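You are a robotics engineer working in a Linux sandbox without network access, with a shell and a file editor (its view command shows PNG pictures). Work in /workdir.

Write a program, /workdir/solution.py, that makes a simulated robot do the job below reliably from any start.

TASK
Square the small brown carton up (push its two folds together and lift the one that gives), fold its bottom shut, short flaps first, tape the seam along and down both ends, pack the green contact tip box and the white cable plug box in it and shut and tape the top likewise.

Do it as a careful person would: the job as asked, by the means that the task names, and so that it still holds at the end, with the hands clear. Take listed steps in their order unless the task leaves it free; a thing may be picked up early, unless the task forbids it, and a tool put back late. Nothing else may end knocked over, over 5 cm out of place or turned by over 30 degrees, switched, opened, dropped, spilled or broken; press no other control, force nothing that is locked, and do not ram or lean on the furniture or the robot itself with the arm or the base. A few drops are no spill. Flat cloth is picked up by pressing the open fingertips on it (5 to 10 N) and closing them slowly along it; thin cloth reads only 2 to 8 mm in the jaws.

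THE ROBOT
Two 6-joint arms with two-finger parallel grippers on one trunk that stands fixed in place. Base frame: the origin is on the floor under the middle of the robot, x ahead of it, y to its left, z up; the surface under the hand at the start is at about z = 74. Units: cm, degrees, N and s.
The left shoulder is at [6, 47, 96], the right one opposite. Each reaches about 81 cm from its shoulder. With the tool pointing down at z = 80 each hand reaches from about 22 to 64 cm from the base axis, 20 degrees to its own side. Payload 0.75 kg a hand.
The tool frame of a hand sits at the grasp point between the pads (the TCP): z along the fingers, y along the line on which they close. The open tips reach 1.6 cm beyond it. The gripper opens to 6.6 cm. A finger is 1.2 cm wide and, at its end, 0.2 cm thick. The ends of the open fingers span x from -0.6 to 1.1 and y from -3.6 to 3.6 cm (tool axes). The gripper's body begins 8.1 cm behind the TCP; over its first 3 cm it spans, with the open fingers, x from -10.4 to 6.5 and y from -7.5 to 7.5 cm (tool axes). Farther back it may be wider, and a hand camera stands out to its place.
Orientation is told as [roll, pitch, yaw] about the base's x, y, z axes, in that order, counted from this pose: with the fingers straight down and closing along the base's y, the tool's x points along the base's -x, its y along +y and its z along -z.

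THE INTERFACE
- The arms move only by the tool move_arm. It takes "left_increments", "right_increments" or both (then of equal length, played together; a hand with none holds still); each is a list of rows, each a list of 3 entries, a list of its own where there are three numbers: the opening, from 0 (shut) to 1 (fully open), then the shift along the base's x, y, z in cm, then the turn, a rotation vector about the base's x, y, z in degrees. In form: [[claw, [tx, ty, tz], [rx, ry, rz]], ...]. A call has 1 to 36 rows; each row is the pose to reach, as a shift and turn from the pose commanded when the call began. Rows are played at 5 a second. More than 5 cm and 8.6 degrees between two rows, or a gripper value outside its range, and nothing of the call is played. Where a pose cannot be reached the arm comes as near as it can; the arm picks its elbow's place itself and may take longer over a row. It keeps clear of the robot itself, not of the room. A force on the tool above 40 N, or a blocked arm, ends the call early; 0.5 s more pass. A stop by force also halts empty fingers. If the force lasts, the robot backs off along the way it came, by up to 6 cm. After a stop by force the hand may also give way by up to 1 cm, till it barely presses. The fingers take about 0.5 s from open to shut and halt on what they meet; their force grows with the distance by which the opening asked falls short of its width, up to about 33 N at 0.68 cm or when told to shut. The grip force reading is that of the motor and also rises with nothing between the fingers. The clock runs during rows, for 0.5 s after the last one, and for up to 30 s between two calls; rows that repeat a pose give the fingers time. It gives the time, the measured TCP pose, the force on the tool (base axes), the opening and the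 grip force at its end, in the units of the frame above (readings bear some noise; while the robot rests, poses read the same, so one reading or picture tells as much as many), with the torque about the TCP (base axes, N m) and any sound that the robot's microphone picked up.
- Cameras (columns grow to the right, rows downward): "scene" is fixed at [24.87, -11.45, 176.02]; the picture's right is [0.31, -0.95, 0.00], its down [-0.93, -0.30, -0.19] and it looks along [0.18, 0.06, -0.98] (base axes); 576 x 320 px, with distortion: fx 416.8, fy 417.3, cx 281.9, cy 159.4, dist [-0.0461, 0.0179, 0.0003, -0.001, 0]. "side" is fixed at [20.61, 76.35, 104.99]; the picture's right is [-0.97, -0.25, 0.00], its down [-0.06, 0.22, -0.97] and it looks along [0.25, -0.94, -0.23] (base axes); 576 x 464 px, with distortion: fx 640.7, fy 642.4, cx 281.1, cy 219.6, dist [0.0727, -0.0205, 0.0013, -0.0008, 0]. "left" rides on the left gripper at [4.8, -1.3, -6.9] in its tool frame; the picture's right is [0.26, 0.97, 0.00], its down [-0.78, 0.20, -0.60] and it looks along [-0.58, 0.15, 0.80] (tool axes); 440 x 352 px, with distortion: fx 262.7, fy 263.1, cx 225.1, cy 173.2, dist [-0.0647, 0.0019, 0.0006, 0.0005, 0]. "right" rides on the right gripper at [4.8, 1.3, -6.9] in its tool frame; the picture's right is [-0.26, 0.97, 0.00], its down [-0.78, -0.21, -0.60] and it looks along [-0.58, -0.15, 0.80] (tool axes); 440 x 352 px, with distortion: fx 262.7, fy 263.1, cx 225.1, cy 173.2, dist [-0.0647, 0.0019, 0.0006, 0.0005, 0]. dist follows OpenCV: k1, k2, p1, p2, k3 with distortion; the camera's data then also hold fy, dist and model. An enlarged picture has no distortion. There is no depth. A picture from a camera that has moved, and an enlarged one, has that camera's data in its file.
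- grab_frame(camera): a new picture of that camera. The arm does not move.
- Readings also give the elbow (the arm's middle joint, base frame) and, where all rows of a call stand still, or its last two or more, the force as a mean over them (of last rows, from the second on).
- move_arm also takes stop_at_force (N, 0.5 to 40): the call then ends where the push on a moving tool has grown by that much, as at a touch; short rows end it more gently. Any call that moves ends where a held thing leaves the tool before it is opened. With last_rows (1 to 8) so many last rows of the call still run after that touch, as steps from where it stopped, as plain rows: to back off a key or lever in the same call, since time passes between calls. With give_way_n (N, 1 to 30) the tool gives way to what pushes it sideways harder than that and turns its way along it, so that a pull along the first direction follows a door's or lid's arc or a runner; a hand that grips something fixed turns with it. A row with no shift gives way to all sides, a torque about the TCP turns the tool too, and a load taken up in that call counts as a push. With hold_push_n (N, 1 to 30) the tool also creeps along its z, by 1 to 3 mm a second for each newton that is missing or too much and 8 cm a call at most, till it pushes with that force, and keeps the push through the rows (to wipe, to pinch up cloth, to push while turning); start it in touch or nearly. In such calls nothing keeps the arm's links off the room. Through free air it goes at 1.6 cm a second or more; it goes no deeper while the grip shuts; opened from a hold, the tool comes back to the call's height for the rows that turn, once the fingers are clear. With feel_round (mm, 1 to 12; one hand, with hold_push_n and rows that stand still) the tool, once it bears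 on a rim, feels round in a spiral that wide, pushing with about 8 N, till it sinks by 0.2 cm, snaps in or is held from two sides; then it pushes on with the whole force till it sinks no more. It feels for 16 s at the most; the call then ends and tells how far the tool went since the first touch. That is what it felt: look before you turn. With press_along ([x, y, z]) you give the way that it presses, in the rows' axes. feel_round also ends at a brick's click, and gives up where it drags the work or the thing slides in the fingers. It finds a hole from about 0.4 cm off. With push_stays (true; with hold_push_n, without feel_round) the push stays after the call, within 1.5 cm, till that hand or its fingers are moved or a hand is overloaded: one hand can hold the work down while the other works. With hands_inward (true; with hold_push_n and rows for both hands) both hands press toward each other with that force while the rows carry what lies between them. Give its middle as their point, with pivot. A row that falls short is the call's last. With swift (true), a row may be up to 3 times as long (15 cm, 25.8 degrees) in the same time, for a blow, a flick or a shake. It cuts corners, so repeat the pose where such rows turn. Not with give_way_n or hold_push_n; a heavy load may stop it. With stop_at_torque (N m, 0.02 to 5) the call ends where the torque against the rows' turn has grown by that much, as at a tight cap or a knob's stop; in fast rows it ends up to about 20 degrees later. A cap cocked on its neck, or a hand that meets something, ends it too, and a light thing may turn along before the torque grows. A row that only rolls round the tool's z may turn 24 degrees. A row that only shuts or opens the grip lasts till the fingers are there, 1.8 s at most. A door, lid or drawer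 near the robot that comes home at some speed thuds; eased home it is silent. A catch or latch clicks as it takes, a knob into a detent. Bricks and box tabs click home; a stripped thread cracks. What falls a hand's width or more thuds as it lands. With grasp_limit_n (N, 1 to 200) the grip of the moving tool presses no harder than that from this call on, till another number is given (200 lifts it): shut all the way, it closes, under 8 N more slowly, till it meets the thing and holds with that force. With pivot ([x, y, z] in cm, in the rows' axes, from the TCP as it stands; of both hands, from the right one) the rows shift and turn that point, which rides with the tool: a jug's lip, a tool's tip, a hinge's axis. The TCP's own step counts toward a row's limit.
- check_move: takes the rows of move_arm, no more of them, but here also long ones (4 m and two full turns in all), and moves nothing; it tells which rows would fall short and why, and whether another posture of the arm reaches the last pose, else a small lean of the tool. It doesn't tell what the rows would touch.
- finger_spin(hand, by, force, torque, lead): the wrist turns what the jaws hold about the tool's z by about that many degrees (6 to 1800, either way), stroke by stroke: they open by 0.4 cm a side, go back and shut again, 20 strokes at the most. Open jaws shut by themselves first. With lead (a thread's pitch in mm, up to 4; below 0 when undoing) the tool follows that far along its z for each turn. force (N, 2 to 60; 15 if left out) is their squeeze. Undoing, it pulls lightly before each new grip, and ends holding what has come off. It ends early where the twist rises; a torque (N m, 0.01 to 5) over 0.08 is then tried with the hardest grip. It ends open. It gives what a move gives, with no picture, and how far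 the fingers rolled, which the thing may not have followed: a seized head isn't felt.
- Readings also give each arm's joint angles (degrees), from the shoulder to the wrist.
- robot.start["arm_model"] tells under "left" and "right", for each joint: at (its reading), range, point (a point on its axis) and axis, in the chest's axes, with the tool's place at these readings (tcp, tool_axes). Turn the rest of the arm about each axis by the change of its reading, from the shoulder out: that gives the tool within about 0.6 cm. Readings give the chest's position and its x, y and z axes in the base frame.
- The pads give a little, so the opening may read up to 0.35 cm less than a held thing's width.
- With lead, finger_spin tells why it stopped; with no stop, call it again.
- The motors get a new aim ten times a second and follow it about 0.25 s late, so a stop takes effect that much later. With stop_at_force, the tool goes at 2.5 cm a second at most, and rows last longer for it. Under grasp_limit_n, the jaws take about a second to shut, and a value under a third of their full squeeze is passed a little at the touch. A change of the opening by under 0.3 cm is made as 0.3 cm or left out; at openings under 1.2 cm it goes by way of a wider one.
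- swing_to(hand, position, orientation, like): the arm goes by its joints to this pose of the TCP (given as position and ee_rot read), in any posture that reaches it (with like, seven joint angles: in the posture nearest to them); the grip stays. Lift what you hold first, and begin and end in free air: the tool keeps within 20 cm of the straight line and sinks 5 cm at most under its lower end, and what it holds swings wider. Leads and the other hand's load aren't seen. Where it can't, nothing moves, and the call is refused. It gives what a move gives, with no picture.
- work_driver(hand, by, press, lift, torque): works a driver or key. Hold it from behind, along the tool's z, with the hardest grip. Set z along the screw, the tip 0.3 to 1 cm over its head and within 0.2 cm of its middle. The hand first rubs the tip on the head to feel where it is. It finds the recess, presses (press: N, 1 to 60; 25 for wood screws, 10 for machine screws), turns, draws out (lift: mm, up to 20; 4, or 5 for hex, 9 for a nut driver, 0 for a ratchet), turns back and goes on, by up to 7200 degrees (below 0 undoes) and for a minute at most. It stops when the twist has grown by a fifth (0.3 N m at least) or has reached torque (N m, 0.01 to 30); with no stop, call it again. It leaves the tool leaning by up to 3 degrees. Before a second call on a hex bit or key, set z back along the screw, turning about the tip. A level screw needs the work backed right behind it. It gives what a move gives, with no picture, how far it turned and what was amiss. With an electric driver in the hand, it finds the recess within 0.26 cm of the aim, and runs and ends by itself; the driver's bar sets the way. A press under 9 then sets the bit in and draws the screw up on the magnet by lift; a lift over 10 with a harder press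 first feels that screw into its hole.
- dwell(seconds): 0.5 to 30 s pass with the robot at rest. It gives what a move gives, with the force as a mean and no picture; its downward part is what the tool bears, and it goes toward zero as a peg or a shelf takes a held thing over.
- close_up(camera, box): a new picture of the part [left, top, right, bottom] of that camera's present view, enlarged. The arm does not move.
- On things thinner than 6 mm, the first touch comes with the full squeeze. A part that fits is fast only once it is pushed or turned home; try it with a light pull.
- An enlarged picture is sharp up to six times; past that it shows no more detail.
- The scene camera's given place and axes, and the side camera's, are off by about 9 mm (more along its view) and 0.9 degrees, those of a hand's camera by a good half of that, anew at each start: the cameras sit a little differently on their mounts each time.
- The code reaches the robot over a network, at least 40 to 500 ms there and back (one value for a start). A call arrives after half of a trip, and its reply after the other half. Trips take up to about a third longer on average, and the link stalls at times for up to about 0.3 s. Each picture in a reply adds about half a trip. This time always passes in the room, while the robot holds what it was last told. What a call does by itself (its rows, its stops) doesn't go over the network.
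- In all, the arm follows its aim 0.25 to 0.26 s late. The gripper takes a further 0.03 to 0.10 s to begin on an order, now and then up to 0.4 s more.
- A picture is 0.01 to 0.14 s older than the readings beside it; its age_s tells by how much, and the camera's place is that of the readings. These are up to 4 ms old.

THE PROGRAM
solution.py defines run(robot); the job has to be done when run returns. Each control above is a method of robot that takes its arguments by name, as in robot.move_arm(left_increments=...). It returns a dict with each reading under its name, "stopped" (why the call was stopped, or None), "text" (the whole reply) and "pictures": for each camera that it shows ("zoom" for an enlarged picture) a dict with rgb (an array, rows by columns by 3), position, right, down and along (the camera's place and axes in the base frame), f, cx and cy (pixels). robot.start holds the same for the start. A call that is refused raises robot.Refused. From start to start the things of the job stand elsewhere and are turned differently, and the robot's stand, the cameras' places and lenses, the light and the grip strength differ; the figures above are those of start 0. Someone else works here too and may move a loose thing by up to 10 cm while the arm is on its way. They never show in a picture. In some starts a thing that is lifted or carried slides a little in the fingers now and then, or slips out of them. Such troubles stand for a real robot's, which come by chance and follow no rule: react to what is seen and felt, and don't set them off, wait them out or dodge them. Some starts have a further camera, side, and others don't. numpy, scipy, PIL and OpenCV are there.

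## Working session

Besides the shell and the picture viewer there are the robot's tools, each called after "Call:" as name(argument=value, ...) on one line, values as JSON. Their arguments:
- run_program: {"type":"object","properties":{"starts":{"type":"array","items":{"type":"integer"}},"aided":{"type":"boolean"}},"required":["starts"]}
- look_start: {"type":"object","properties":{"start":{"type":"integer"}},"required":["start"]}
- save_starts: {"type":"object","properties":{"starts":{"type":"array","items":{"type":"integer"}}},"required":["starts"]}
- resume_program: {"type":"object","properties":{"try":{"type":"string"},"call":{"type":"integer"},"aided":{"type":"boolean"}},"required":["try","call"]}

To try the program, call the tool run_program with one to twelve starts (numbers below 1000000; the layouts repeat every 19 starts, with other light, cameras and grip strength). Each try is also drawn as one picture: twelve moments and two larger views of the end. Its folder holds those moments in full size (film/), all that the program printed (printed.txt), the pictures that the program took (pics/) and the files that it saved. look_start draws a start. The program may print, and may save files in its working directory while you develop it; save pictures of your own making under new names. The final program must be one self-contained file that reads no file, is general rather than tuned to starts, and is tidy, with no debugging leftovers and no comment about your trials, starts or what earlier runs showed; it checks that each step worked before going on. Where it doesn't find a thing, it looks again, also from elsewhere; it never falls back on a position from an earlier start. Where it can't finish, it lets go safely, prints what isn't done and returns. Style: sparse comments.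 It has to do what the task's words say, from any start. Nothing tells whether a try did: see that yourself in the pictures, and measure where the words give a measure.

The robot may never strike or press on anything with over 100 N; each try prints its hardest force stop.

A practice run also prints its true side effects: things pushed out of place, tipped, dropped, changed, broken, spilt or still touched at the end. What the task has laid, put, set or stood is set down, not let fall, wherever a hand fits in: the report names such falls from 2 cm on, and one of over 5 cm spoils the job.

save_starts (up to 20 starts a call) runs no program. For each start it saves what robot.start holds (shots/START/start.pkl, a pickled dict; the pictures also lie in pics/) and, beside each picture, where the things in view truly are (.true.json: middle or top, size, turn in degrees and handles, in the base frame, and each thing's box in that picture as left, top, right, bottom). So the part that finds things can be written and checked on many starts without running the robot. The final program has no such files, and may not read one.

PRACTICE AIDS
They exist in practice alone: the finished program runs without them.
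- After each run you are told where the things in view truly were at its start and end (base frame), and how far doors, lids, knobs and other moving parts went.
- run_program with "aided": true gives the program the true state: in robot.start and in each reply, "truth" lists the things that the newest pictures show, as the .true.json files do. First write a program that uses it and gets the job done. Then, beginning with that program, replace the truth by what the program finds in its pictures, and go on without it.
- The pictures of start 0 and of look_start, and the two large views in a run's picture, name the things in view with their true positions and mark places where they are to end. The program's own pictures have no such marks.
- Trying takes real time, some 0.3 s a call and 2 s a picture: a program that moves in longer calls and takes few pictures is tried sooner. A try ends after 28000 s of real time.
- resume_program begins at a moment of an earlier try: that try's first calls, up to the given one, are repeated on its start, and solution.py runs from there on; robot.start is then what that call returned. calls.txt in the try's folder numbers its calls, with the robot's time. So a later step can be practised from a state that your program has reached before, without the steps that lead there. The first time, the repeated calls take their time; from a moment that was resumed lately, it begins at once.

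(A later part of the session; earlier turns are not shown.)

```bash
cd /workdir && cat src/d_job.py
```

```text
# ---------------------------------------------------------------- the job

TRIES = 6
BOXES = (GREEN_BOX, WHITE_BOX)
YAWS = {FLAT: range(-130, -49, 4), GREEN_BOX: range(-90, 90, 9), WHITE_BOX: range(-90, 90, 9),
        UPTURNED: range(-40, 41, 5), UPRIGHT: range(-40, 41, 5)}
# Angle of a short flap, and how far from its crease it is pushed.
SHORT_STROKE = ((20, 5.5), (50, 5.3), (75, 4.6), (95, 4.2), (115, 4.7), (132, 5.8))
# The finger that folds the far flap: across the carton, and up from its rim.
LONG_STROKE = ((6.2, 11), (6.2, 5.5), (5.2, 3.5), (3.7, 1.3), (3.3, 0.3))
# The tool in the gun's own frame. Leaning so, the gripper's bracket soon stops the gun's droop.
GUN_HOLD = Pose(vec(-8, -2.8, 2.1), aim(0, 38, 180))
# The roller's way: along the carton, up from its rim, the gun's forward lean; then its push along and up, where it lays tape.
# The leans keep each push nearly in line with the handle, as the gun easily twists in the fingers.
TAPE_WAY = ((19, -3.5, -30, 0, 0), (15.5, -4.6, -30, 0, 0),
            *((13.5, up, -30, -6, 1) for up in (-4.6, -3, -1.3)),
            (14, 2.3, -20, 0, 0), (11.2, 2.5, 3, 0, 0),
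            *((along, 1.5, 3, -2, -7) for along in range(11, -12, -2)),
            (-12.7, 2.8, 28, 0, 0), (-14.4, 1.8, 65, 0, 0), (-14.3, -0.2, 65, 0, 0),
            *((-13.5, up, 65, 6, 1.5) for up in (-0.3, -2.4, -4.4)),
            (-18.5, -3.5, 50, 0, 0), (-19, 5, 15, 0, 0))
# The way of the handle's end when a hanging gun is laid down: ahead of and above its last place, and the fingers' lean.
HANDLE_WAY = ((22, 31, 55), (21, 28.5, 55), (16, 27.5, 50), (10, 26, 40), (4, 22, 30), (1, 15, 15), (0, 8, 5), (0, 0, 0))
# After x, y and yaw, a standing carton's place tells its skew and the angles of these flaps.
FAR, NEAR, LEFT, RIGHT = range(4, 8)
UNFOLDED = (0, 0, 0, 0, 0)
# How far the upper end of the carton has been shut.
SLACK, BRACED, LEFT_IN, FAR_IN, NEAR_IN, TAPED = range(6)
# Hand-camera views for calibration: azimuth from the arm's own, lean, roll, distance.
SURVEY = {"left": [(-60, 55, -120, 34), (-50, 45, 165, 34), (-20, 35, -75, 34), (0, 15, -60, 28), (50, 25, 0, 34), (20, 55, -135, 34)],
          "right": [(-90, 45, -135, 34), (-30, 50, -120, 34), (-60, 0, -150, 28), (90, 45, 120, 34), (30, 55, 165, 34), (10, 40, -150, 28)]}


def looking(point, R, distance):
    """Pose from which the hand's camera sees the point between the open fingers."""
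    return Pose(point - R @ (distance * vec(-0.42, 0, 0.9) + vec(4.8, 0, -6.9)), R, OPEN)


def held(droop, twist=0.0, slide=0.0, aside=0.0):
    """The tool in the frame of a gun that has moved in the fingers."""
    return Pose(GUN_HOLD.p + vec(slide, 0, aside), from_rotvec((0, droop, twist)).T @ GUN_HOLD.R)


class Job:
    def __init__(self, robot):
        self.arms = Arms(robot)
        self.eyes = Eyes(self.arms)
        self.left, self.right = self.arms.left, self.arms.right
        self.places = {}
        self.floor = 95
        self.carton, self.folded = FLAT, SLACK
        self.gun, self.gun_home = GUN, None

    def attempt(self, step):
        for _ in range(TRIES - 1):
            with carrying_on():
                return step()
            self.let_go()
        step()

    def withdraw(self, hand):
        hand.free()
        hand.interrupted = None
        with suppress(Trouble):
            opened = hand.at._replace(opening=max(hand.width, 3))
            self.arms.move({hand: [opened] * 3 + [backed(opened, 7)]}, 1.5)

    def let_go(self):
        """Put down what the hands carry, and take them off the work."""
        with suppress(Trouble):
            if self.left.holds in BOXES:
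                self.set_box_down()
            if self.right.holds is GUN:
                self.put_gun_back()
        self.withdraw(self.right)
        self.withdraw(self.left)
        for hand in (self.right, self.left):
            with suppress(Trouble):
                self.rest(hand)

    # ------------------------------------------------------------ looking about

    def rest(self, *hands):
        self.arms.travel({hand: Pose(vec(24, -55 * hand.side, 110), aim(0, 10), OPEN) for hand in hands}, self.floor)

    def lookouts(self, hand):
        """Views of the table: from overhead, then with the hand's camera."""
        yield self.eyes.view("scene")
        for ahead, aside in ((42, 0), (45, 20), (42, -15), (45, 40)):
            yield self.view_of(hand, vec(ahead, hand.shoulder[1] + aside * hand.side, TABLE), [10])

    def search(self, thing):
        hand = self.left if thing in BOXES else self.right
        for view in self.lookouts(hand):
            for within in (16, np.inf):
                guess = spot(view, thing, YAWS[thing], hand.shoulder, self.places.get(thing), within)
                if guess is not None:
                    place = self.eyes.locate(thing, guess, [view, self.eyes.place(self.eyes.shoot_round(thing.at(guess)))])
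                    if place is not None:
                        return place
        raise Trouble(f"cannot find the {thing.name}")

    def make_out_gun(self, view):
        """The likeliest way that the gun lies, its place, and whether that place is exact."""
        guesses = {gun: guess for gun in GUNS if (guess := spot_gun(view, gun)) is not None}
        if not guesses:
            return None, None, False
        gun = max(guesses, key=lambda gun: gun_likeness([view], gun, guesses[gun]))
        views = [view, self.eyes.place(self.eyes.shoot_round(gun.at(guesses[gun])))]
        places = {gun: place for gun in guesses if (place := self.eyes.locate(gun, guesses[gun], views)) is not None}
        guesses.update(places)
        gun = max(guesses, key=lambda gun: gun_likeness(views, gun, guesses[gun]))
        log("  gun lies", GUNS.index(gun), places.get(gun), things(self.arms.robot.truth).get("red tape gun"))
        return gun, guesses[gun], gun in places

    def find_gun(self):
        """After a fall the gun may lie any way; that takes a closer look."""
        self.rest(self.right)
        for view in self.lookouts(self.right):
            gun, place, exact = self.make_out_gun(view)
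            if gun and not (exact and gun is GUN):
                middle = on_table(place, 5) - 4 * heading(place[2])
                gun, place, exact = self.make_out_gun(self.view_of(self.right, middle, (10, 25, -10, 40), 42))
            if exact:
                self.gun, self.places[gun] = gun, place
                return
        raise Trouble("cannot find the tape gun")

    def view_of(self, hand, point, leans, distance=46, azimuths=None):
        path = hand.choose([looking(point, aim(azimuth, lean), distance)]
                           for lean in leans for azimuth in azimuths or [bearing(point - hand.shoulder)])
        self.arms.travel({hand: path}, self.floor)
        return self.eyes.view(hand.name)

    def search_sleeve(self):
        """From overhead alone a lean of its walls looks like a shift, so also look at it from the side."""
        overhead = self.eyes.view("scene")
        guesses = [spot(overhead, FLAT, YAWS[FLAT], self.right.shoulder, vec(0, 0, 0, angle), np.inf) for angle in (88, 65, 40, 8)]
        guesses = [guess for guess in guesses if guess is not None]
        for lean in (20, 5) if guesses else ():
            view = self.view_of(self.right, np.vstack(FLAT.at(guesses[0])).mean(axis=0), [lean, lean + 12])
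            places = [place for guess in guesses if (place := self.eyes.locate(FLAT, guess, [overhead, view])) is not None]
            if places:
                return max(places, key=lambda place: view.agreement(FLAT, place))
        raise Trouble("cannot find the carton")

    def glance(self, thing, *hands):
        """Bring a thing's place up to date without moving. False if it is not seen near its last place."""
        views = [self.eyes.view(hand.name) for hand in hands]
        place = self.eyes.locate(thing, self.places[thing], views) if views and thing in (GUN, *BOXES) else None
        if place is None:
            views.append(self.eyes.place(self.eyes.shoot_round(thing.at(self.places[thing]))))
            place = self.eyes.locate(thing, self.places[thing], views)
        if place is not None:
            self.places[thing] = place
        return place is not None

    def find(self, thing):
        self.rest(*(hand for hand in (self.left, self.right) if not hand.busy))
        if thing in GUNS:
            self.find_gun()
            if self.gun is not thing:
                raise Trouble("the tape gun has turned over")
            return
        if thing in BOXES:
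            with suppress(Trouble):
                self.places[thing] = self.search(thing)
                return
            thing.roll_over()
        self.places[thing] = self.search_sleeve() if thing is FLAT else self.search(thing)

    def is_held(self, thing):
        return thing is self.carton and any(hand.busy and not hand.holds for hand in (self.left, self.right))

    def look(self, thing, *hands):
        if not self.glance(thing, *hands) and not self.is_held(thing):
            self.find(thing)

    def approach(self, thing, plan):
        """Bring hands to the start of the paths that plan() gives, with the thing still where they expect it."""
        trusted, paths = False, plan()
        for _ in range(5):
            self.arms.travel(paths, self.floor)
            expected = self.places[thing]
            seen = self.glance(thing, *paths) or self.is_held(thing)
            if not seen and not trusted:
                self.find(thing)
            last, paths = paths, plan()
            stayed = all(steps_between(last[hand][0], paths[hand][0], 1.8, 6) == 1 for hand in paths)
            if stayed and (seen or trusted):
                return paths
            if seen and (np.abs(self.places[thing] - expected)[:3] < (0.4, 0.4, 1.5)).all():
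                return last
            trusted = stayed
        raise Trouble(f"the {thing.name} does not stay in place")

    def survey(self):
        self.rest(self.left, self.right)
        self.places = {}
        self.places = {thing: self.search(thing) for thing in (FLAT, *BOXES)}
        if not self.calibrate():
            raise Trouble("the hands' cameras do not agree with the overhead one")
        self.places[FLAT] = vec(*self.places[FLAT], 2)
        self.find(GUN)
        self.rest(self.left, self.right)
        self.lay_out()

    def calibrate(self):
        shots = [self.eyes.shoot_round(thing.at(place)) for thing, place in self.places.items()]
        flat, along = on_table(self.places[FLAT]), heading(self.places[FLAT][2])
        middles = {self.left: (flat - 12 * along + sum(on_table(self.places[box]) for box in BOXES)) / 3,
                   self.right: flat + 8.5 * along}
        for hand, middle in middles.items():
            for azimuth, lean, roll, distance in SURVEY[hand.name]:
                R = aim(bearing(middle - hand.shoulder) + hand.side * azimuth, lean, hand.side * roll)
                pose = looking(middle, R, distance)
                pose = shifted(pose, max(88 - hand.lowest(pose), 0) * Z)
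                for _ in range(8):
                    excess = hand.stretch(pose) - np.clip(hand.stretch(pose), 22, 59.5)
                    pose = shifted(pose, 2 * np.sign(excess) * heading(bearing(hand.shoulder - middle)))
                if hand.plan([pose])[0] > 3:
                    self.arms.travel({hand: pose}, 88)
                    shots.append(self.eyes.shoot(hand.name))
            self.rest(hand)
        agreed = self.eyes.calibrate(shots, self.places)
        self.left.restart()
        self.right.restart()
        return agreed

    def lay_out(self):
        """Choose where on the table each stage of the work is done."""
        view = self.eyes.view("scene")
        colours = view.from_above(TABLE)
        taken = view.fill([solid for thing in (FLAT, *BOXES) for solid in thing.at(self.places[thing])])
        covered = cv2.dilate(sample(taken.astype(np.uint8), view.project(MAP + TABLE * Z)), np.ones((7, 7), np.uint8)) > 0
        top = blobs(closed(colours.blue | covered, 7), 7)[0]
        middle = top[:, (MAP[0, :, 1] > -45) & (MAP[0, :, 1] < 25)]
        self.edge = np.percentile(MAP[middle.argmax(axis=0), 0, 0][middle.any(axis=0)], 30)
        self.free = (top | colours.white) & (MAP[..., 0] > self.edge + 1) & (MAP[..., 0] < max(self.edge + 37, 59))

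        x = max(44, self.edge + 12)
        gun_side = np.vstack(GUN.at(self.places[GUN]))[:, 1].max()
        in_reach = self.left.shoulder[1] - 5.6 - np.sqrt(57 ** 2 - (x - self.left.shoulder[0]) ** 2)
        self.flat_place = vec(x, max(gun_side + 48, in_reach) - 12, -90)
        x = max(39, self.edge + 11)
        self.work_place = vec(x, -15, -68)
        self.tape_place = vec(x, 0.35 * (x - 39) - 16, -48)
        self.pack_place = vec(x, self.left.shoulder[1] - np.sqrt(60 ** 2 - (x - self.left.shoulder[0]) ** 2), -80)

    # ------------------------------------------------------------ moving things about

    def carried(self, thing, pose, target):
        """Where a pose on a thing gets to when the thing goes to the target place."""
        place = self.places[thing]
        turn = rot(Z, target[2] - place[2])
        return Pose(on_table(target) + turn @ (pose.p - on_table(place)), turn @ pose.R)

    def drag(self, hand, thing, plan, opening, above=5):
        """Press the fingertips on a thing and slide it; plan() gives the point to press and the places to pass."""
        def paths():
            point, places = plan()
            touches = (by_tip(point, aim(bearing(point - hand.shoulder), *slant))
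                       for slant in ((0, 0), (10, 0), (20, 90), (27, 90))[:2 if opening else 4])
            return {hand: hand.choose([shifted(touch, above * Z, opening), touch, *(self.carried(thing, touch, place) for place in places)]
                                      for touch in touches)}

        _, touch, *way = self.approach(thing, paths)[hand]
        end = plan()[1][-1]
        self.arms.move({hand: shifted(touch, Z)}, 1.5)
        self.arms.move({hand: touch}, 0.5, push={hand: (-7 * Z, TIP * Z)})
        for pose in way:
            self.arms.move({hand: pose}, 1.5, push={hand: (3 * unit(pose.p - hand.goal.p) - 7 * Z, TIP * Z)})
        probe("drag")
        self.arms.move({hand: [shifted(way[-1], up * Z) for up in (0, above + 1)]})
        self.places[thing][:3] = end
        self.look(thing)

    def box_grips(self, box, place, leans):
        return [Pose(on_table(place, box.size[2] - 0.9), aim(yaw, lean), OPEN) for lean in leans
                for yaw in sorted((place[2], place[2] + 180), key=lambda yaw: abs(wrap(yaw + 35)))]

    def off_carton(self, points):
        """How far points keep from the standing carton."""
        if self.carton is FLAT:
            return np.inf
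        place = self.places[self.carton]
        return (np.abs((points - on_table(place)) @ rot(Z, place[2])) - UPTURNED.size / vec(2, 2, 0.9)).max(axis=-1).min()

    def pick_box(self, box, leans):
        """Take a box by its long sides and lift it."""
        hand = self.left

        def paths():
            grips = sorted(self.box_grips(box, self.places[box], leans), key=lambda grip: -min(self.off_carton(grip.p + OUTLINE @ grip.R.T), 1))
            return [[shifted(grip, 8 * Z), grip] for grip in grips]

        def nearer():
            top, axis = on_table(self.places[box], box.size[2]), heading(self.places[box][2])
            shift = 6 * heading(bearing(hand.shoulder - top))
            return top + np.sign(axis @ shift) * (box.size[0] / 2 - 2) * axis, [self.places[box] + shift]

        for _ in range(6):
            if max(hand.plan(path)[0] for path in paths()) < 4:
                self.drag(hand, box, nearer, 0)
                continue
            grip = self.approach(box, lambda: {hand: hand.choose(paths())})[hand][1]
            self.arms.move({hand: shifted(grip, 3 * Z)})
            self.arms.settle(hand)
            self.arms.move({hand: grip}, 1.0)
            width = self.arms.grip(hand, 0) if hand.at.p[2] - grip.p[2] < 1.3 else 0
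            probe(f"gripped {width}")
            if abs(width - box.size[1]) < 0.5:
                hand.take(box, 2, np.zeros(3), (box.at(self.places[box])[0] - hand.at.p) @ grip.R)
                self.box_lean = np.degrees(np.arccos(min(-grip.R[2, 2], 1)))
                self.arms.move({hand: shifted(grip, 8 * Z)})
                return
            if abs(width - box.size[2]) < 0.4:
                box.roll_over()
            self.arms.grip(hand, OPEN)
            self.arms.move({hand: shifted(grip, 8 * Z)})
        raise Trouble(f"cannot take hold of the {box.name}")

    def rooms_for(self, box, others, lean=20):
        """Places where a box is out of the way and easy to pack from, the nearest first."""
        flat = FLAT.at(self.places[FLAT]) if self.carton is FLAT else []
        swept = np.vstack(flat + FLAT.at(self.flat_place))
        squaring = Thing("", "", block((-18, 30), (-14, 14), (0,)), block((-29, 0), (-4.5, 4.5), (0,)),
                         block((-24, -16), (-8, 8), (0,))).at(self.flat_place)
        carton = UPRIGHT.at((*self.pack_place, *UNFOLDED))
        taken = ~self.free | footprint([*flat, *others], 1.0)
        needed = footprint([swept, *squaring, drum(17, (0,)) + on_table(self.work_place), *carton], 1.0)
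        tall = footprint(carton, 2.0) | (MAP[..., 0] < PLATFORM[0] + 3)
        x, y, yaw = self.places[box]
        moves = np.hypot(MAP[..., 0] - x, MAP[..., 1] - y)
        width = box.size[1] / 2
        options = []
        for turned in (yaw, *range(-90, 90, 15)):
            grip = self.box_grips(box, (0, 0, turned), [lean])[0]
            reach = np.linalg.norm(MAP + grip.p - WRIST * grip.R[:, 2] - self.left.shoulder, axis=2)
            needs = Thing("", "", box.solids[0], block((-2, 2), (-width - 1.7, width + 1.7), (0,))).at((0, 0, turned))
            cost = moves + abs(wrap(turned - yaw, 180)) / 20 + 1000 * (reach > 58) + 400 * (MAP[..., 1] > 42)
            cost += 400 * share(3 * taken + needed, stencil(needs, 0.4)) + 200 * share(tall, stencil([grip.p + OUTLINE[:8] @ grip.R.T]))
            options.append((cost.min(), vec(*MAP.reshape(-1, 3)[cost.argmin()][:2], turned)))
        options.sort(key=lambda option: option[0])
        return [room for cost, room in options if cost < options[0][0] + 20]

    def parking(self, box, lean=20):
        """The long white box has the first choice of room."""
        if box is WHITE_BOX:
            return self.rooms_for(box, GREEN_BOX.at(self.places[GREEN_BOX]), lean)
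        return self.rooms_for(box, WHITE_BOX.at(self.places[WHITE_BOX]) + WHITE_BOX.at(self.rooms_for(WHITE_BOX, [])[0]), lean)

    def set_box_down(self):
        """Park the box in hand, or else put it back where it was."""
        hand, box = self.left, self.left.holds
        above, down = hand.choose([shifted(grip, (TABLE + up - hand.lowest(grip)) * Z) for up in (6, -0.2)]
                                  for room in (*self.parking(box, self.box_lean), self.places[box])
                                  for grip in self.box_grips(box, room, [self.box_lean]))
        self.arms.travel({hand: [above, down]}, 82 if self.carton is FLAT else self.floor)
        self.arms.press({hand: down._replace(opening=0)}, speed=1.0)
        hand.free()
        self.arms.grip(hand, OPEN)
        self.arms.move({hand: above})
        self.places[box] = vec(*down.p[:2], bearing(down.R[:, 1]) - 90)
        self.look(box, hand)

    def clear_boxes(self):
        for box in BOXES * 3:
            miss = self.parking(box)[0] - self.places[box]
            if np.linalg.norm(miss[:2]) > 1.5 or abs(wrap(miss[2], 180)) > 20:
                self.pick_box(box, (20, 28, 12, 35, 42, 0))
                self.set_box_down()
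        self.rest(self.left)

    # ------------------------------------------------------------ squaring up

    def slide_flat(self):
        def plan():
            """A flat only turns under the fingertips while it slides, so a short way is made longer."""
            start, end = self.places[FLAT][:3], self.flat_place
            first, last = (on_table(place, 1.1) + 9.5 * heading(place[2]) for place in (start, end))
            lacking = np.clip(abs(end[2] - start[2]) - np.linalg.norm(last - first), 0, 10)
            return first, [(start + end) / 2 - lacking / 2 * X, end]

        for ease in (1, 1, 1, 1.5, 2, 2.5):
            if (np.abs(self.places[FLAT][:3] - self.flat_place) < ease * vec(1.8, 1.5, 5)).all():
                return
            self.drag(self.right, FLAT, plan, OPEN, 4 + 17 * sin(self.places[FLAT][3]))
        raise Trouble("cannot slide the flat carton into place")

    def at_near_fold(self, angle, back=0.0, up=0.0):
        """The left fingertips stand on the table against the lower layer, and lean away as the wall rises."""
        x, y, yaw = self.places[FLAT][:3]
        lean = np.interp(angle, (35, 80), (13, 50))
        corner = on_table((x, y), up + 1.2 * sin(lean)) - (12.07 + back) * heading(yaw)
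        return Pose(corner - aim(yaw, lean) @ vec(-0.6, 0, TIP), aim(yaw, lean), 4.0)

    def far_fold(self, angle):
        x, y, yaw = self.places[FLAT][:3]
        return on_table((x, y), 0.7 + 17 * sin(angle)) + (12.4 + 17 * cos(angle)) * heading(yaw)

    def over_far_fold(self, angle, back=0.0, up=0.0):
        """The right fingers overhang the fold, so that they push its upper layer."""
        yaw = self.places[FLAT][2]
        R = aim(yaw + 180, np.interp(angle, (10, 60), (-14, -22)))
        return Pose(self.far_fold(angle) + back * heading(yaw) + (up + 0.3 - angle / 150) * Z - R @ vec(-0.6, 0, 0.8), R, 5.0)

    def round_far_fold(self, angle, back=0.0, up=0.0, gap=0.0):
        """One right finger lies behind the fold, or a gap away from it; the other comes to bear on the top wall."""
        yaw = self.places[FLAT][2]
        R = aim(yaw + 180, 38, 90)
        depth, opening = (np.interp(angle, (35, 80), ends) for ends in ((1.3, 2.2), (6, 3.6)))
        tip = self.far_fold(angle) - depth * (Z + heading(yaw) / np.tan(np.radians(max(angle, 52))))
        return Pose(tip + back * heading(yaw) + up * Z + R @ vec(0, (opening - gap) / 2 * np.sign(R[2, 1]), -TIP), R, opening + gap)

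    def squeeze(self, angle, far_pose):
        """Push the two folds together. Returns how far the right hand got beyond its goal."""
        along = heading(self.places[FLAT][2])
        force = np.interp(angle, (30, 50, 90), (12, 9, 5))
        down = np.interp(angle, (0, 90), (0, 5))
        push = {self.left: (0.7 * force * along - 4 * Z, TIP * Z), self.right: (-force * along - down * Z, TIP * Z)}
        self.arms.press({self.left: self.at_near_fold(angle), self.right: far_pose}, push)
        probe(f"{angle:.0f} {F()}", True)
        return (far_pose.p - self.right.at.p) @ along

    def raise_walls(self, far_hand, angles):
        """Lift the far fold while squeezing. Returns the angle reached."""
        reached = self.places[FLAT][3]
        for angle in angles:
            if self.squeeze(angle, far_hand(angle)) < -1.7:
                break
            reached = angle
        return reached

    def set_stop(self, angle):
        """Stand the left fingertips just short of the near fold; the carton will slide up to them."""
        self.arms.move({self.left: self.at_near_fold(angle, 0.8, 1)})
        self.arms.settle(self.left)
        self.places[FLAT][:2] -= 0.8 * heading(self.places[FLAT][2])[:2]
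        self.arms.move({self.left: [self.at_near_fold(angle)] * 2}, 0.5, push={self.left: (-4 * Z, TIP * Z)})

    def break_open(self):
        left, right, near, far = self.left, self.right, self.at_near_fold, self.over_far_fold
        self.slide_flat()
        self.approach(FLAT, lambda: {left: [near(0, 2, 5), near(0), near(80)], right: [far(0, 3, 5), far(0), far(80)]})
        self.arms.move({right: far(0, 1.2, 1)})
        self.arms.settle(right)
        self.arms.move({right: far(0, 1.2)}, 0.6)
        self.set_stop(0)
        slack = 0
        for _ in range(3):
            beyond = self.squeeze(2, far(2, -slack))
            if beyond < 0.3:
                break
            slack += beyond
        reached = self.raise_walls(lambda angle: far(angle, -slack), (8, 18, 32, 55, 74))
        rest = max(2, reached - 55)
        self.arms.move({right: [far(angle, 0.3 - slack) for angle in np.linspace(reached, rest, 4)] + [far(rest, 4, 1), far(rest, 6, 6)]}, 1.2)
        self.arms.move({left: [near(reached, 1, 0.5), near(reached, 4, 6)]})
        self.places[FLAT] = vec(*self.places[FLAT][:3], rest)

    def bend_over(self):
        """Take the walls well past square, as far as they go; the creases spring back to square."""
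        left, right, near, far = self.left, self.right, self.at_near_fold, self.round_far_fold

        def paths():
            angle = self.places[FLAT][3]
            return {left: [near(angle, 4, 5), near(angle), near(90)], right: [far(angle, 4, 5), far(angle), far(90), far(138)]}

        if self.places[FLAT][3] < 45 and abs(self.places[FLAT][1] - self.flat_place[1]) > 6:
            self.slide_flat()
        self.approach(FLAT, paths)
        angle = self.places[FLAT][3]
        self.set_stop(angle)
        self.arms.move({right: [far(angle, 3), far(angle)]}, 1.2)
        if self.raise_walls(far, [step for step in (22, 40, 57, 70, 80, 89) if step > angle + 2] + [97]) > 90 and right.at.p[2] > right.goal.p[2] - 1.6:
            right.busy = True
            self.arms.press({right: far(98, gap=0.8)}, {right: (-2 * heading(self.places[FLAT][2]) - 11 * Z, TIP * Z)})
            probe("gap" + F(), True)
            self.arms.move({left: [near(90, 4, 2), near(90, 17, 5)]})
            for angle, force in ((107, 10), (120, 7), (130, 6), (138, 8)):
                self.arms.press({right: far(angle, gap=0.8)}, {right: (-force * Z, TIP * Z)})
                probe("over" + F(), True)
                if angle < 110 and right.at.p[2] < right.goal.p[2] - 1.4:
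                    break
            self.arms.call("dwell", seconds=8)
            self.arms.move({right: [far(back, 0.5, 0.6, 0.8) for back in (120, 100, 90, 90) if back < angle]}, 1.0)
            right.free()
            self.places[FLAT][3] = 88
        self.arms.press({left: backed(left.goal, 3), right: backed(right.goal, 8, OPEN)})

    def square_up(self):
        for _ in range(TRIES):
            self.look(FLAT, self.right)
            if self.places[FLAT][3] > 84:
                return
            if self.places[FLAT][3] < 10:
                self.break_open()
            else:
                self.bend_over()
            probe("free", True)
        raise Trouble("cannot square the carton up")
```

```bash
cd /workdir && cat src/e_flaps.py && cat src/g_pack.py
```

```text
    def tip_over(self):
        """Pinch the upper bottom flap and with it turn the carton bottom up, onto the work place."""
        hand = self.right

        def path(turn, slant):
            yaw, poses = self.places[FLAT][2], []
            start, end = on_table(self.places[FLAT], 8.85), on_table(self.work_place, 18)
            for done in np.linspace(0, 1, 13):
                tilt, over = min(135 * done, 90), max(done - 0.25, 0) / 0.75
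                M = rot(Z, yaw + 90 + (self.work_place[2] - yaw + turn) * over) @ rot(Y, tilt)
                middle = start + (end - start) * vec(over, over, min(tilt / 30, 1))
                poses.append(Pose(middle + M @ vec(-12.2, 0, 8.7), M @ aim(slant, 90, -90)))
            before = Pose(backed(poses[0], 5.4 / cos(slant)).p + 1.5 * Z, aim(yaw + 90 + slant, 72, -90), OPEN)
            return [before, *poses, shifted(poses[-1], -4.6 * Z)]

        self.rest(self.left)
        *carry, down = self.pinch(hand, lambda: (path(turn, slant) for turn in (-180, 0) for slant in (25, 15, 35, 45)))
        hand.take(FLAT, 1.1, 10 * Z)
        self.places[UPTURNED], self.floor = vec(*self.work_place, *UNFOLDED), 104
        self.arms.move({hand: carry})
        probe(f"carried {hand.width}", True)
        self.arms.move({hand: [down] * 2}, 0.8)
        hand.free()
        self.unpinch(hand, 4)

    def into_opening(self, carton):
        """Colours seen from overhead between the upright flaps, and the area of a pixel on the carton's floor."""
        place = self.places[carton]
        view = self.eyes.place(self.eyes.shoot_round(carton.at(place)))
        opening = block((-11, 11), (-7.5, 7.5), (UPTURNED.size[2] + 8.5 * (carton is UPTURNED),)) @ rot(Z, place[2]).T
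        return view.colours, view.fill([opening + on_table(place)]), view.scale(on_table(place, 4)) ** -2

    def stands_open(self, carton):
        """Whether the carton is found standing so, with the shade of its inside to be seen from overhead."""
        if carton in self.places and self.carton is not carton:
            with suppress(Trouble):
                self.rest(self.left, self.right)
                self.look(carton)
                colours, opening, _ = self.into_opening(carton)
                log("  open", np.median(colours.light[opening]))
                if np.median(colours.light[opening]) < 170:
                    self.carton = carton
        return self.carton is carton

    def stand_up(self):
        if not self.stands_open(UPTURNED):
            self.square_up()
            self.tip_over()
        if not self.stands_open(UPTURNED):
            raise Trouble("the carton does not stand bottom up")

    # ------------------------------------------------------------ folding the flaps

    def on_rim(self, along, across, up):
        """A point told from the middle of the carton's opening: to the right, away and up."""
        place = self.places[self.carton]
        return on_table(place, self.carton.size[2] + up) + rot(Z, place[2]) @ vec(along + across * sin(place[3]), across, 0)

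    def toward(self, azimuth, lean, roll=0):
        return aim(self.places[self.carton][2] + azimuth, lean, roll)

    def pinch(self, hand, plan):
        """Take a flap between the fingers; plan() gives paths from before it. Returns the rest of the one chosen."""
        before, grip, *rest = self.approach(self.carton, lambda: {hand: hand.choose(plan())})[hand]
        self.arms.move({hand: [before, grip]}, 1.5)
        self.arms.settle(hand)
        if np.linalg.norm(hand.at.p - grip.p) > 1.5 or not 0.1 < self.arms.grip(hand, 0) < 0.6:
            raise Trouble("the fingers missed the flap")
        probe(f"pinched {hand.width}", True)
        hand.busy = True
        return rest

    def unpinch(self, hand, opening):
        self.arms.grip(hand, opening)
        self.arms.move({hand: backed(hand.goal, 6.5)})
        hand.free()

    def is_at(self, target):
        return (np.abs(self.places[self.carton][:3] - target) < vec(1.2, 1.5, 3)).all()

    def bring(self, hand, target):
        """Slide the carton to a place by the flap that the hand holds."""
        for _ in range(3):
            self.look(self.carton)
            if self.is_at(target):
                return
            self.arms.move({hand: [self.carried(self.carton, hand.goal, target)] * 2}, 1.2, 3)
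            self.places[self.carton][:3] = target

    def twist_short_flap(self):
        """Paths that grip the left short flap from above and twist it inward."""
        yaw, skew = self.places[self.carton][2:4]
        for lean in (25, 35, 15):
            turns = [rot(Z, yaw - skew * (1 - angle / 60)) @ rot(Y, angle) for angle in (0, 25, 40, 55)]
            poses = [Pose(self.on_rim(-12.15, 0, 0) + turn @ vec(0, 1.5, 6.8), turn @ aim(90, lean)) for turn in turns]
            yield [backed(poses[0], 6.5, OPEN)] + poses

    def brace(self):
        """An open sleeve shears at any push, unless a short flap leans in between the long ones."""
        twists = self.pinch(self.right, self.twist_short_flap)
        self.arms.move({self.right: twists + twists[-1:]}, turn=4)
        probe("twisted", True)
        self.folded, self.places[self.carton][LEFT] = BRACED, 24
        self.arms.move({self.right: twists[::-1]}, turn=4)
        self.unpinch(self.right, 3)
        probe("braced", True)

    def at_short_flap(self, hand, angle, radius, across, swing, off=0.0):
        """Shut fingertips on the short flap at the hand's own end; leaning so, the gripper passes the long flaps' ends."""
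        R = self.toward(90 + 90 * hand.side - swing, 48)
        along, up = 12.15 - radius * sin(angle) + (0.2 + off) * cos(angle), radius * cos(angle) + (0.2 + off) * sin(angle)
        corner = vec(np.interp(angle, (30, 50), (-0.6, 1.1)), 0, TIP)
        return Pose(self.on_rim(hand.side * along, across, up) - R @ corner, R, 0)

    def short_stroke(self, hand, first, last):
        def path(swing):
            stroke = [self.at_short_flap(hand, angle, radius, np.interp(angle, (40, 90), (first, last)), swing)
                      for angle, radius in SHORT_STROKE]
            before = self.at_short_flap(hand, 0, 5.5, first, swing, 2.5)
            return [shifted(before, 6 * Z), before, *stroke, stroke[-1], backed(stroke[-1], 9), shifted(before, 6 * Z)]

        return hand.choose(map(path, (12, 20, 5)))

    def crease_short_flap(self, hand, path):
        """Bend it as far in as it goes; it springs back to a little above level."""
        self.arms.move({hand: path[1]})
        self.arms.settle(hand, within=0.4)
        self.arms.move({hand: path[2:-2]}, 1.2)
        probe(F(), True)
        reached = hand.at.p[2] < hand.goal.p[2] + 2.5
        self.arms.move({hand: path[-2:]})
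        probe(F(), True)
        if not reached:
            raise Trouble("a short flap does not fold")
        self.places[self.carton][LEFT if hand is self.left else RIGHT] = 62

    def crease_left_flap(self):
        left, right = self.left, self.right
        paths = self.approach(self.carton, lambda: {
            left: self.short_stroke(left, -2.5, -2.5),
            right: right.choose([self.at_short_flap(right, 0, up, -2.5, swing, off) for up, off in ((11, 4), (1, 2.5), (1, 0))]
                                for swing in (12, 20, 30))})
        self.arms.move({right: paths[right][1:]}, 1.5)
        self.crease_short_flap(left, paths[left])
        self.folded = LEFT_IN
        self.arms.move({right: paths[right][1::-1]})
        self.find(self.carton)

    def about_crease(self, side, pose, angle):
        """A pose turned inward about the crease of the far (1) or near (-1) long flap."""
        crease, turn = self.on_rim(0, 8.65 * side, 0), rot(heading(self.places[self.carton][2]), side * angle)
        return Pose(crease + turn @ (pose.p - crease), turn @ pose.R)

    def pinch_long_flap(self, side, angle, target):
        """The left hand takes a long flap at about this angle, in a way that lets it twist it and slide the carton."""
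        def paths():
            for lean in (75, 85):
                grip = Pose(self.on_rim(-9.5, 8.65 * side, 6), self.toward(0, lean))
                twists = [self.about_crease(side, grip, bent) for bent in (angle, 40, 80, 40)]
                moved = [self.carried(self.carton, pose, target) for pose in twists]
                yield [backed(twists[0], 6.5, OPEN), *([twists[0], *moved] if side > 0 else [*twists, *moved[:1:-1]])]

        self.pinch(self.left, paths)

    def twist(self, side, grip, *angles):
        self.arms.move({self.left: [shifted(self.about_crease(side, grip, angle), -Z) for angle in angles]}, turn=4)
        probe("twisted", True)

    def over_short_flaps(self, along, up):
        """Tilted so, the open right hand has a fingertip on the left short flap and a finger's back on the right one."""
        R = rot(heading(self.places[self.carton][2] + 90), 31) @ self.toward(90, 20)
        return Pose(self.on_rim(along, 1.2, up) - R @ vec(0.25, 3.5 * np.sign(R[2, 1]), TIP), R, OPEN)

    def onto_long_flap(self, side):
        """The right fingertips come down on a long flap so squarely that they also hold the carton in place."""
        across = heading(self.places[self.carton][2] + 90)
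        return self.right.choose([by_tip(self.on_rim(6, 3.5 * side, up), rot(across, tilt) @ self.toward(90, lean), 0)
                                  for up in (11, 5, 0.3)] for tilt, lean in ((15, 0), (15, 8), (25, 8), (35, 8)))

    def check_level(self, hand):
        if abs(hand.at.p[2] - hand.goal.p[2]) > 1.5:
            raise Trouble("a long flap does not lie level under the fingers")

    def take_over(self, side, grip, path):
        """The right hand takes a long flap from the left one, so flat that pressing it does not shove the carton."""
        right = self.right
        self.twist(side, grip, 55, 72, 72)
        self.folded = max(self.folded, FAR_IN)
        self.places[self.carton][[FAR if side > 0 else NEAR, LEFT, RIGHT]] = 90
        self.arms.move({right: path[:2]})
        for up in (3, 2.2, 1.6):
            self.arms.press({right: shifted(path[2], up * Z)}, {right: (-3 * Z, TIP * Z)}, 1.0)
            probe("taken" + F(), True)
            if right.at.p[2] > right.goal.p[2] + 0.1:
                break
        right.busy = True
        self.unpinch(self.left, 1.8)
        self.arms.bear_down(right, path[2], 19)
        probe("pressed" + F(), True)
        self.check_level(right)

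    def trap_short_flaps(self, grip, onward):
        """The far flap only passes over the short ones while both are held level."""
        right = self.right
        path = self.short_stroke(right, 6, 3.5)
        self.arms.travel({right: path}, self.floor)
        self.crease_short_flap(right, path)
        clear, *down = (self.over_short_flaps(*step) for step in ((-6.2, 13), (-6.2, 5), (-5.8, 2), (-5.5, -1.2)))
        self.arms.travel({right: [clear, *down, clear, *onward]}, self.floor)
        self.arms.move({right: down[0]})
        self.arms.move({right: down[1:]}, 1.2)
        probe("both" + F(), True)
        self.twist(1, grip, 25, 45, 45)
        self.arms.move({right: [down[1], clear, onward[0]]}, 1.8)

    def crease_long_flaps(self):
        """Bend the far flap in, then the near one while the right hand holds the carton down by the far one."""
        left, right = self.left, self.right
        bent = 40 * (self.folded == FAR_IN)
        self.pinch_long_flap(1, bent, self.work_place)
        self.bring(left, self.work_place)
        grip, onto = self.about_crease(1, left.goal, -bent), self.onto_long_flap(1)
        if self.folded == FAR_IN:
            self.arms.travel({right: onto}, self.floor)
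        else:
            self.trap_short_flaps(grip, onto)
        self.take_over(1, grip, onto)

        self.pinch_long_flap(-1, 0, self.tape_place)
        grip = left.goal
        self.twist(-1, grip, 25, 40, 60, 80, 80, 60)
        self.folded, self.places[self.carton][[FAR, NEAR]] = NEAR_IN, 40
        self.arms.move({right: [shifted(onto[2], 1.6 * Z), *onto[1::-1]], left: self.about_crease(-1, grip, 40)}, 1.5)
        right.free()
        self.rest(right)

    def fold_long_flaps(self):
        """The right hand takes the near flap over; the left folds the far one and ends up holding both."""
        left, right = self.left, self.right
        onto = self.onto_long_flap(-1)
        self.arms.travel({right: onto}, self.floor)
        self.take_over(-1, self.about_crease(-1, left.goal, -40), onto)
        path = self.approach(self.carton, lambda: {left: left.choose(
            [by_corner(self.on_rim(-3, across - OPEN / 2, up), self.toward(0, lean), OPEN) for across, up in LONG_STROKE]
            for lean in (45, 35, 52))})[left]
        self.arms.move({left: path[1:]}, 1.0, push={left: (-2 * Z, TIP * Z)})
        self.arms.bear_down(left, path[-1], 16)
        probe("down" + F(), True)
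        left.busy = True
        self.arms.move({right: onto[1::-1]})
        right.free()
        probe("shut" + F(), True)
        self.places[self.carton][FAR] = 90
        self.check_level(left)

    def shut_flaps(self):
        """Fold all four flaps, going on from where they have been got to. The left hand stays on them."""
        self.places[self.carton][[FAR, NEAR]] = 40 * (self.folded >= vec(FAR_IN, NEAR_IN))
        self.look(self.carton)
        if self.folded == SLACK:
            self.brace()
        if self.folded == BRACED:
            self.crease_left_flap()
        if self.folded < NEAR_IN:
            self.crease_long_flaps()
        else:
            self.pinch_long_flap(-1, 40, self.tape_place)
        self.bring(self.left, self.tape_place)
        self.fold_long_flaps()

    # ------------------------------------------------------------ packing

    def at_end_wall(self, hand, place, height, roll=None, back=0.0):
        """Fingertips on the hand's own end wall: spread and square to it they hold, shut and aslant they are a pivot."""
        inward = -hand.side * heading(place[2])
        if roll is None:
            R = rot(inward, -45 * (hand is self.right)) @ aim(bearing(inward), 55)
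        else:
            R = rot(inward, roll) @ aim(bearing(inward), 90 - 8 * cos(roll))
        contact = on_table(place, height) - (12.35 + back + 0.6 * abs(R[:, 0] @ inward)) * inward
        return Pose(contact - TIP * R[:, 2], R, 0 if roll is None else 6)

    def clamp(self, driver, way):
        """Take the carton between the hands along way(), a list of places, heights and rolls of the driving hand."""
        hands = (self.left, self.right)

        def poses(step, back=0.0, up=0.0):
            place, height, roll = step
            return {hand: self.at_end_wall(hand, place, height + up, roll if hand is driver else None, back) for hand in hands}

        def paths():
            steps = [poses(way()[0], 4, 3), *map(poses, way()), poses(way()[-1], 3, 3)]
            return {hand: [step[hand] for step in steps] for hand in hands}

        self.approach(self.carton, paths)
        self.arms.move(poses(way()[0], 1.8))
        self.arms.settle(*hands)
        self.places[self.carton][:2] -= 0.7 * driver.side * heading(self.places[self.carton][2])[:2]
        steps = way()
        self.arms.move({driver: poses(steps[0])[driver]}, 0.8)
        for part in [steps[:1] * 2] + [steps[i:i + 4] for i in range(1, len(steps), 4)]:
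            push = {hand: (-13 * hand.side * heading(part[-1][0][2]), TIP * Z) for hand in hands}
            self.arms.move({hand: [poses(step)[hand] for step in part] for hand in hands}, 1.2, 5, push)
            cshow(f"clamp {part[-1][2]:.0f}")
        self.arms.move({hand: [poses(steps[-1], *away)[hand] for away in ((0.5, 0), (3, 0), (3, 3))] for hand in hands}, 1.0)
        self.places[self.carton][:3] = steps[-1][0]

    def turn_upright(self):
        def slide():
            start = self.places[UPTURNED][:3]
            return [(start + (self.pack_place - start) * done, 13.5, 0) for done in np.linspace(0, 1, 9)]

        def roll():
            start = self.places[UPTURNED][:3]
            return [(start + (self.pack_place - start) * done,
                     np.interp(done, (0, 0.1, 0.2, 0.7, 0.95, 1), (11.15, 14, 16, 16, 10, 7.3)), 180 - sense * 180 * done)
                    for done in np.linspace(0, 1, 21)]

        if not self.stands_open(UPRIGHT):
            self.look(UPTURNED)
            if not self.is_at(self.pack_place):
                self.clamp(self.left, slide)
            sense = np.sign(self.right.q[4])
            self.places[UPRIGHT] = vec(*self.pack_place, *UNFOLDED)
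            self.clamp(self.right, roll)
        if not self.stands_open(UPRIGHT):
            raise Trouble("the carton does not stand open side up")
        self.floor, self.folded = 96, BRACED

    def pack_box(self, box, tilt):
        """The gripper only just fits the opening, so it is tilted to set a box down at one side."""
        hand = self.left

        def path():
            R = rot(heading(self.places[UPRIGHT][2]), tilt) @ self.toward(0, self.box_lean)
            down = Pose(self.on_rim(0.5, 9.2 * sin(tilt), 0), R)
            down = shifted(down, (TABLE + 2 * BOARD - hand.lowest(down)) * Z)
            aside = np.sign(tilt) * heading(self.places[UPRIGHT][2] + 90)
            return {hand: [Pose(self.on_rim(-2.5, 0, 10.5 + box.size[2]), self.toward(0, self.box_lean + 5))] + [
                shifted(down, up * Z + off * aside) for up, off in ((11, 0.5), (6, 0.5), (4, -0.3), (1.5, -0.3), (0, 0))]}

        self.pick_box(box, (20, 12, 26))
        *entry, down = self.approach(UPRIGHT, path)[hand]
        try:
            self.arms.move({hand: entry[1]})
            self.arms.settle(hand)
            probe("entry" + F(), True)
            self.arms.move({hand: entry[2:4]}, 1.2)
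            probe("entry" + F(), True)
            self.arms.press({hand: down}, {hand: (-3 * Z, TIP * Z)}, 0.8)
            probe("down" + F(), True, 'left')
            if hand.at.p[2] > down.p[2] + 1.5:
                raise Trouble(f"the {box.name} does not go down into the carton")
            hand.free()
            self.arms.grip(hand, OPEN)
        finally:
            self.arms.move({hand: [pose for pose in entry[:0:-1] if pose.p[2] > hand.at.p[2]] + entry[:1]}, 1.5)
        probe("out" + F(), True, 'left')
        log(things(self.arms.robot.truth).get(box.name))
        self.rest(hand)

    def is_packed(self, box):
        self.look(UPRIGHT)
        colours, opening, pixel = self.into_opening(UPRIGHT)
        pale = colours.warmth < 0.55 * np.median(colours.warmth[opening])
        shows = colours.green if box is GREEN_BOX else pale & (colours.light > 50) & ~closed(colours.green, 25)
        log("  inside", box.name, blobs(shows & opening, 5)[0].sum() * pixel if blobs(shows & opening, 5) else 0)
        return any(part.sum() * pixel > 12 for part in blobs(shows & opening, 5))

    def pack(self):
        for box, tilt in ((GREEN_BOX, 22), (WHITE_BOX, -18)):
            if not self.is_packed(box):
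                self.pack_box(box, tilt)
        if not all(map(self.is_packed, BOXES)):
            raise Trouble("a box is not to be seen in the carton")
```

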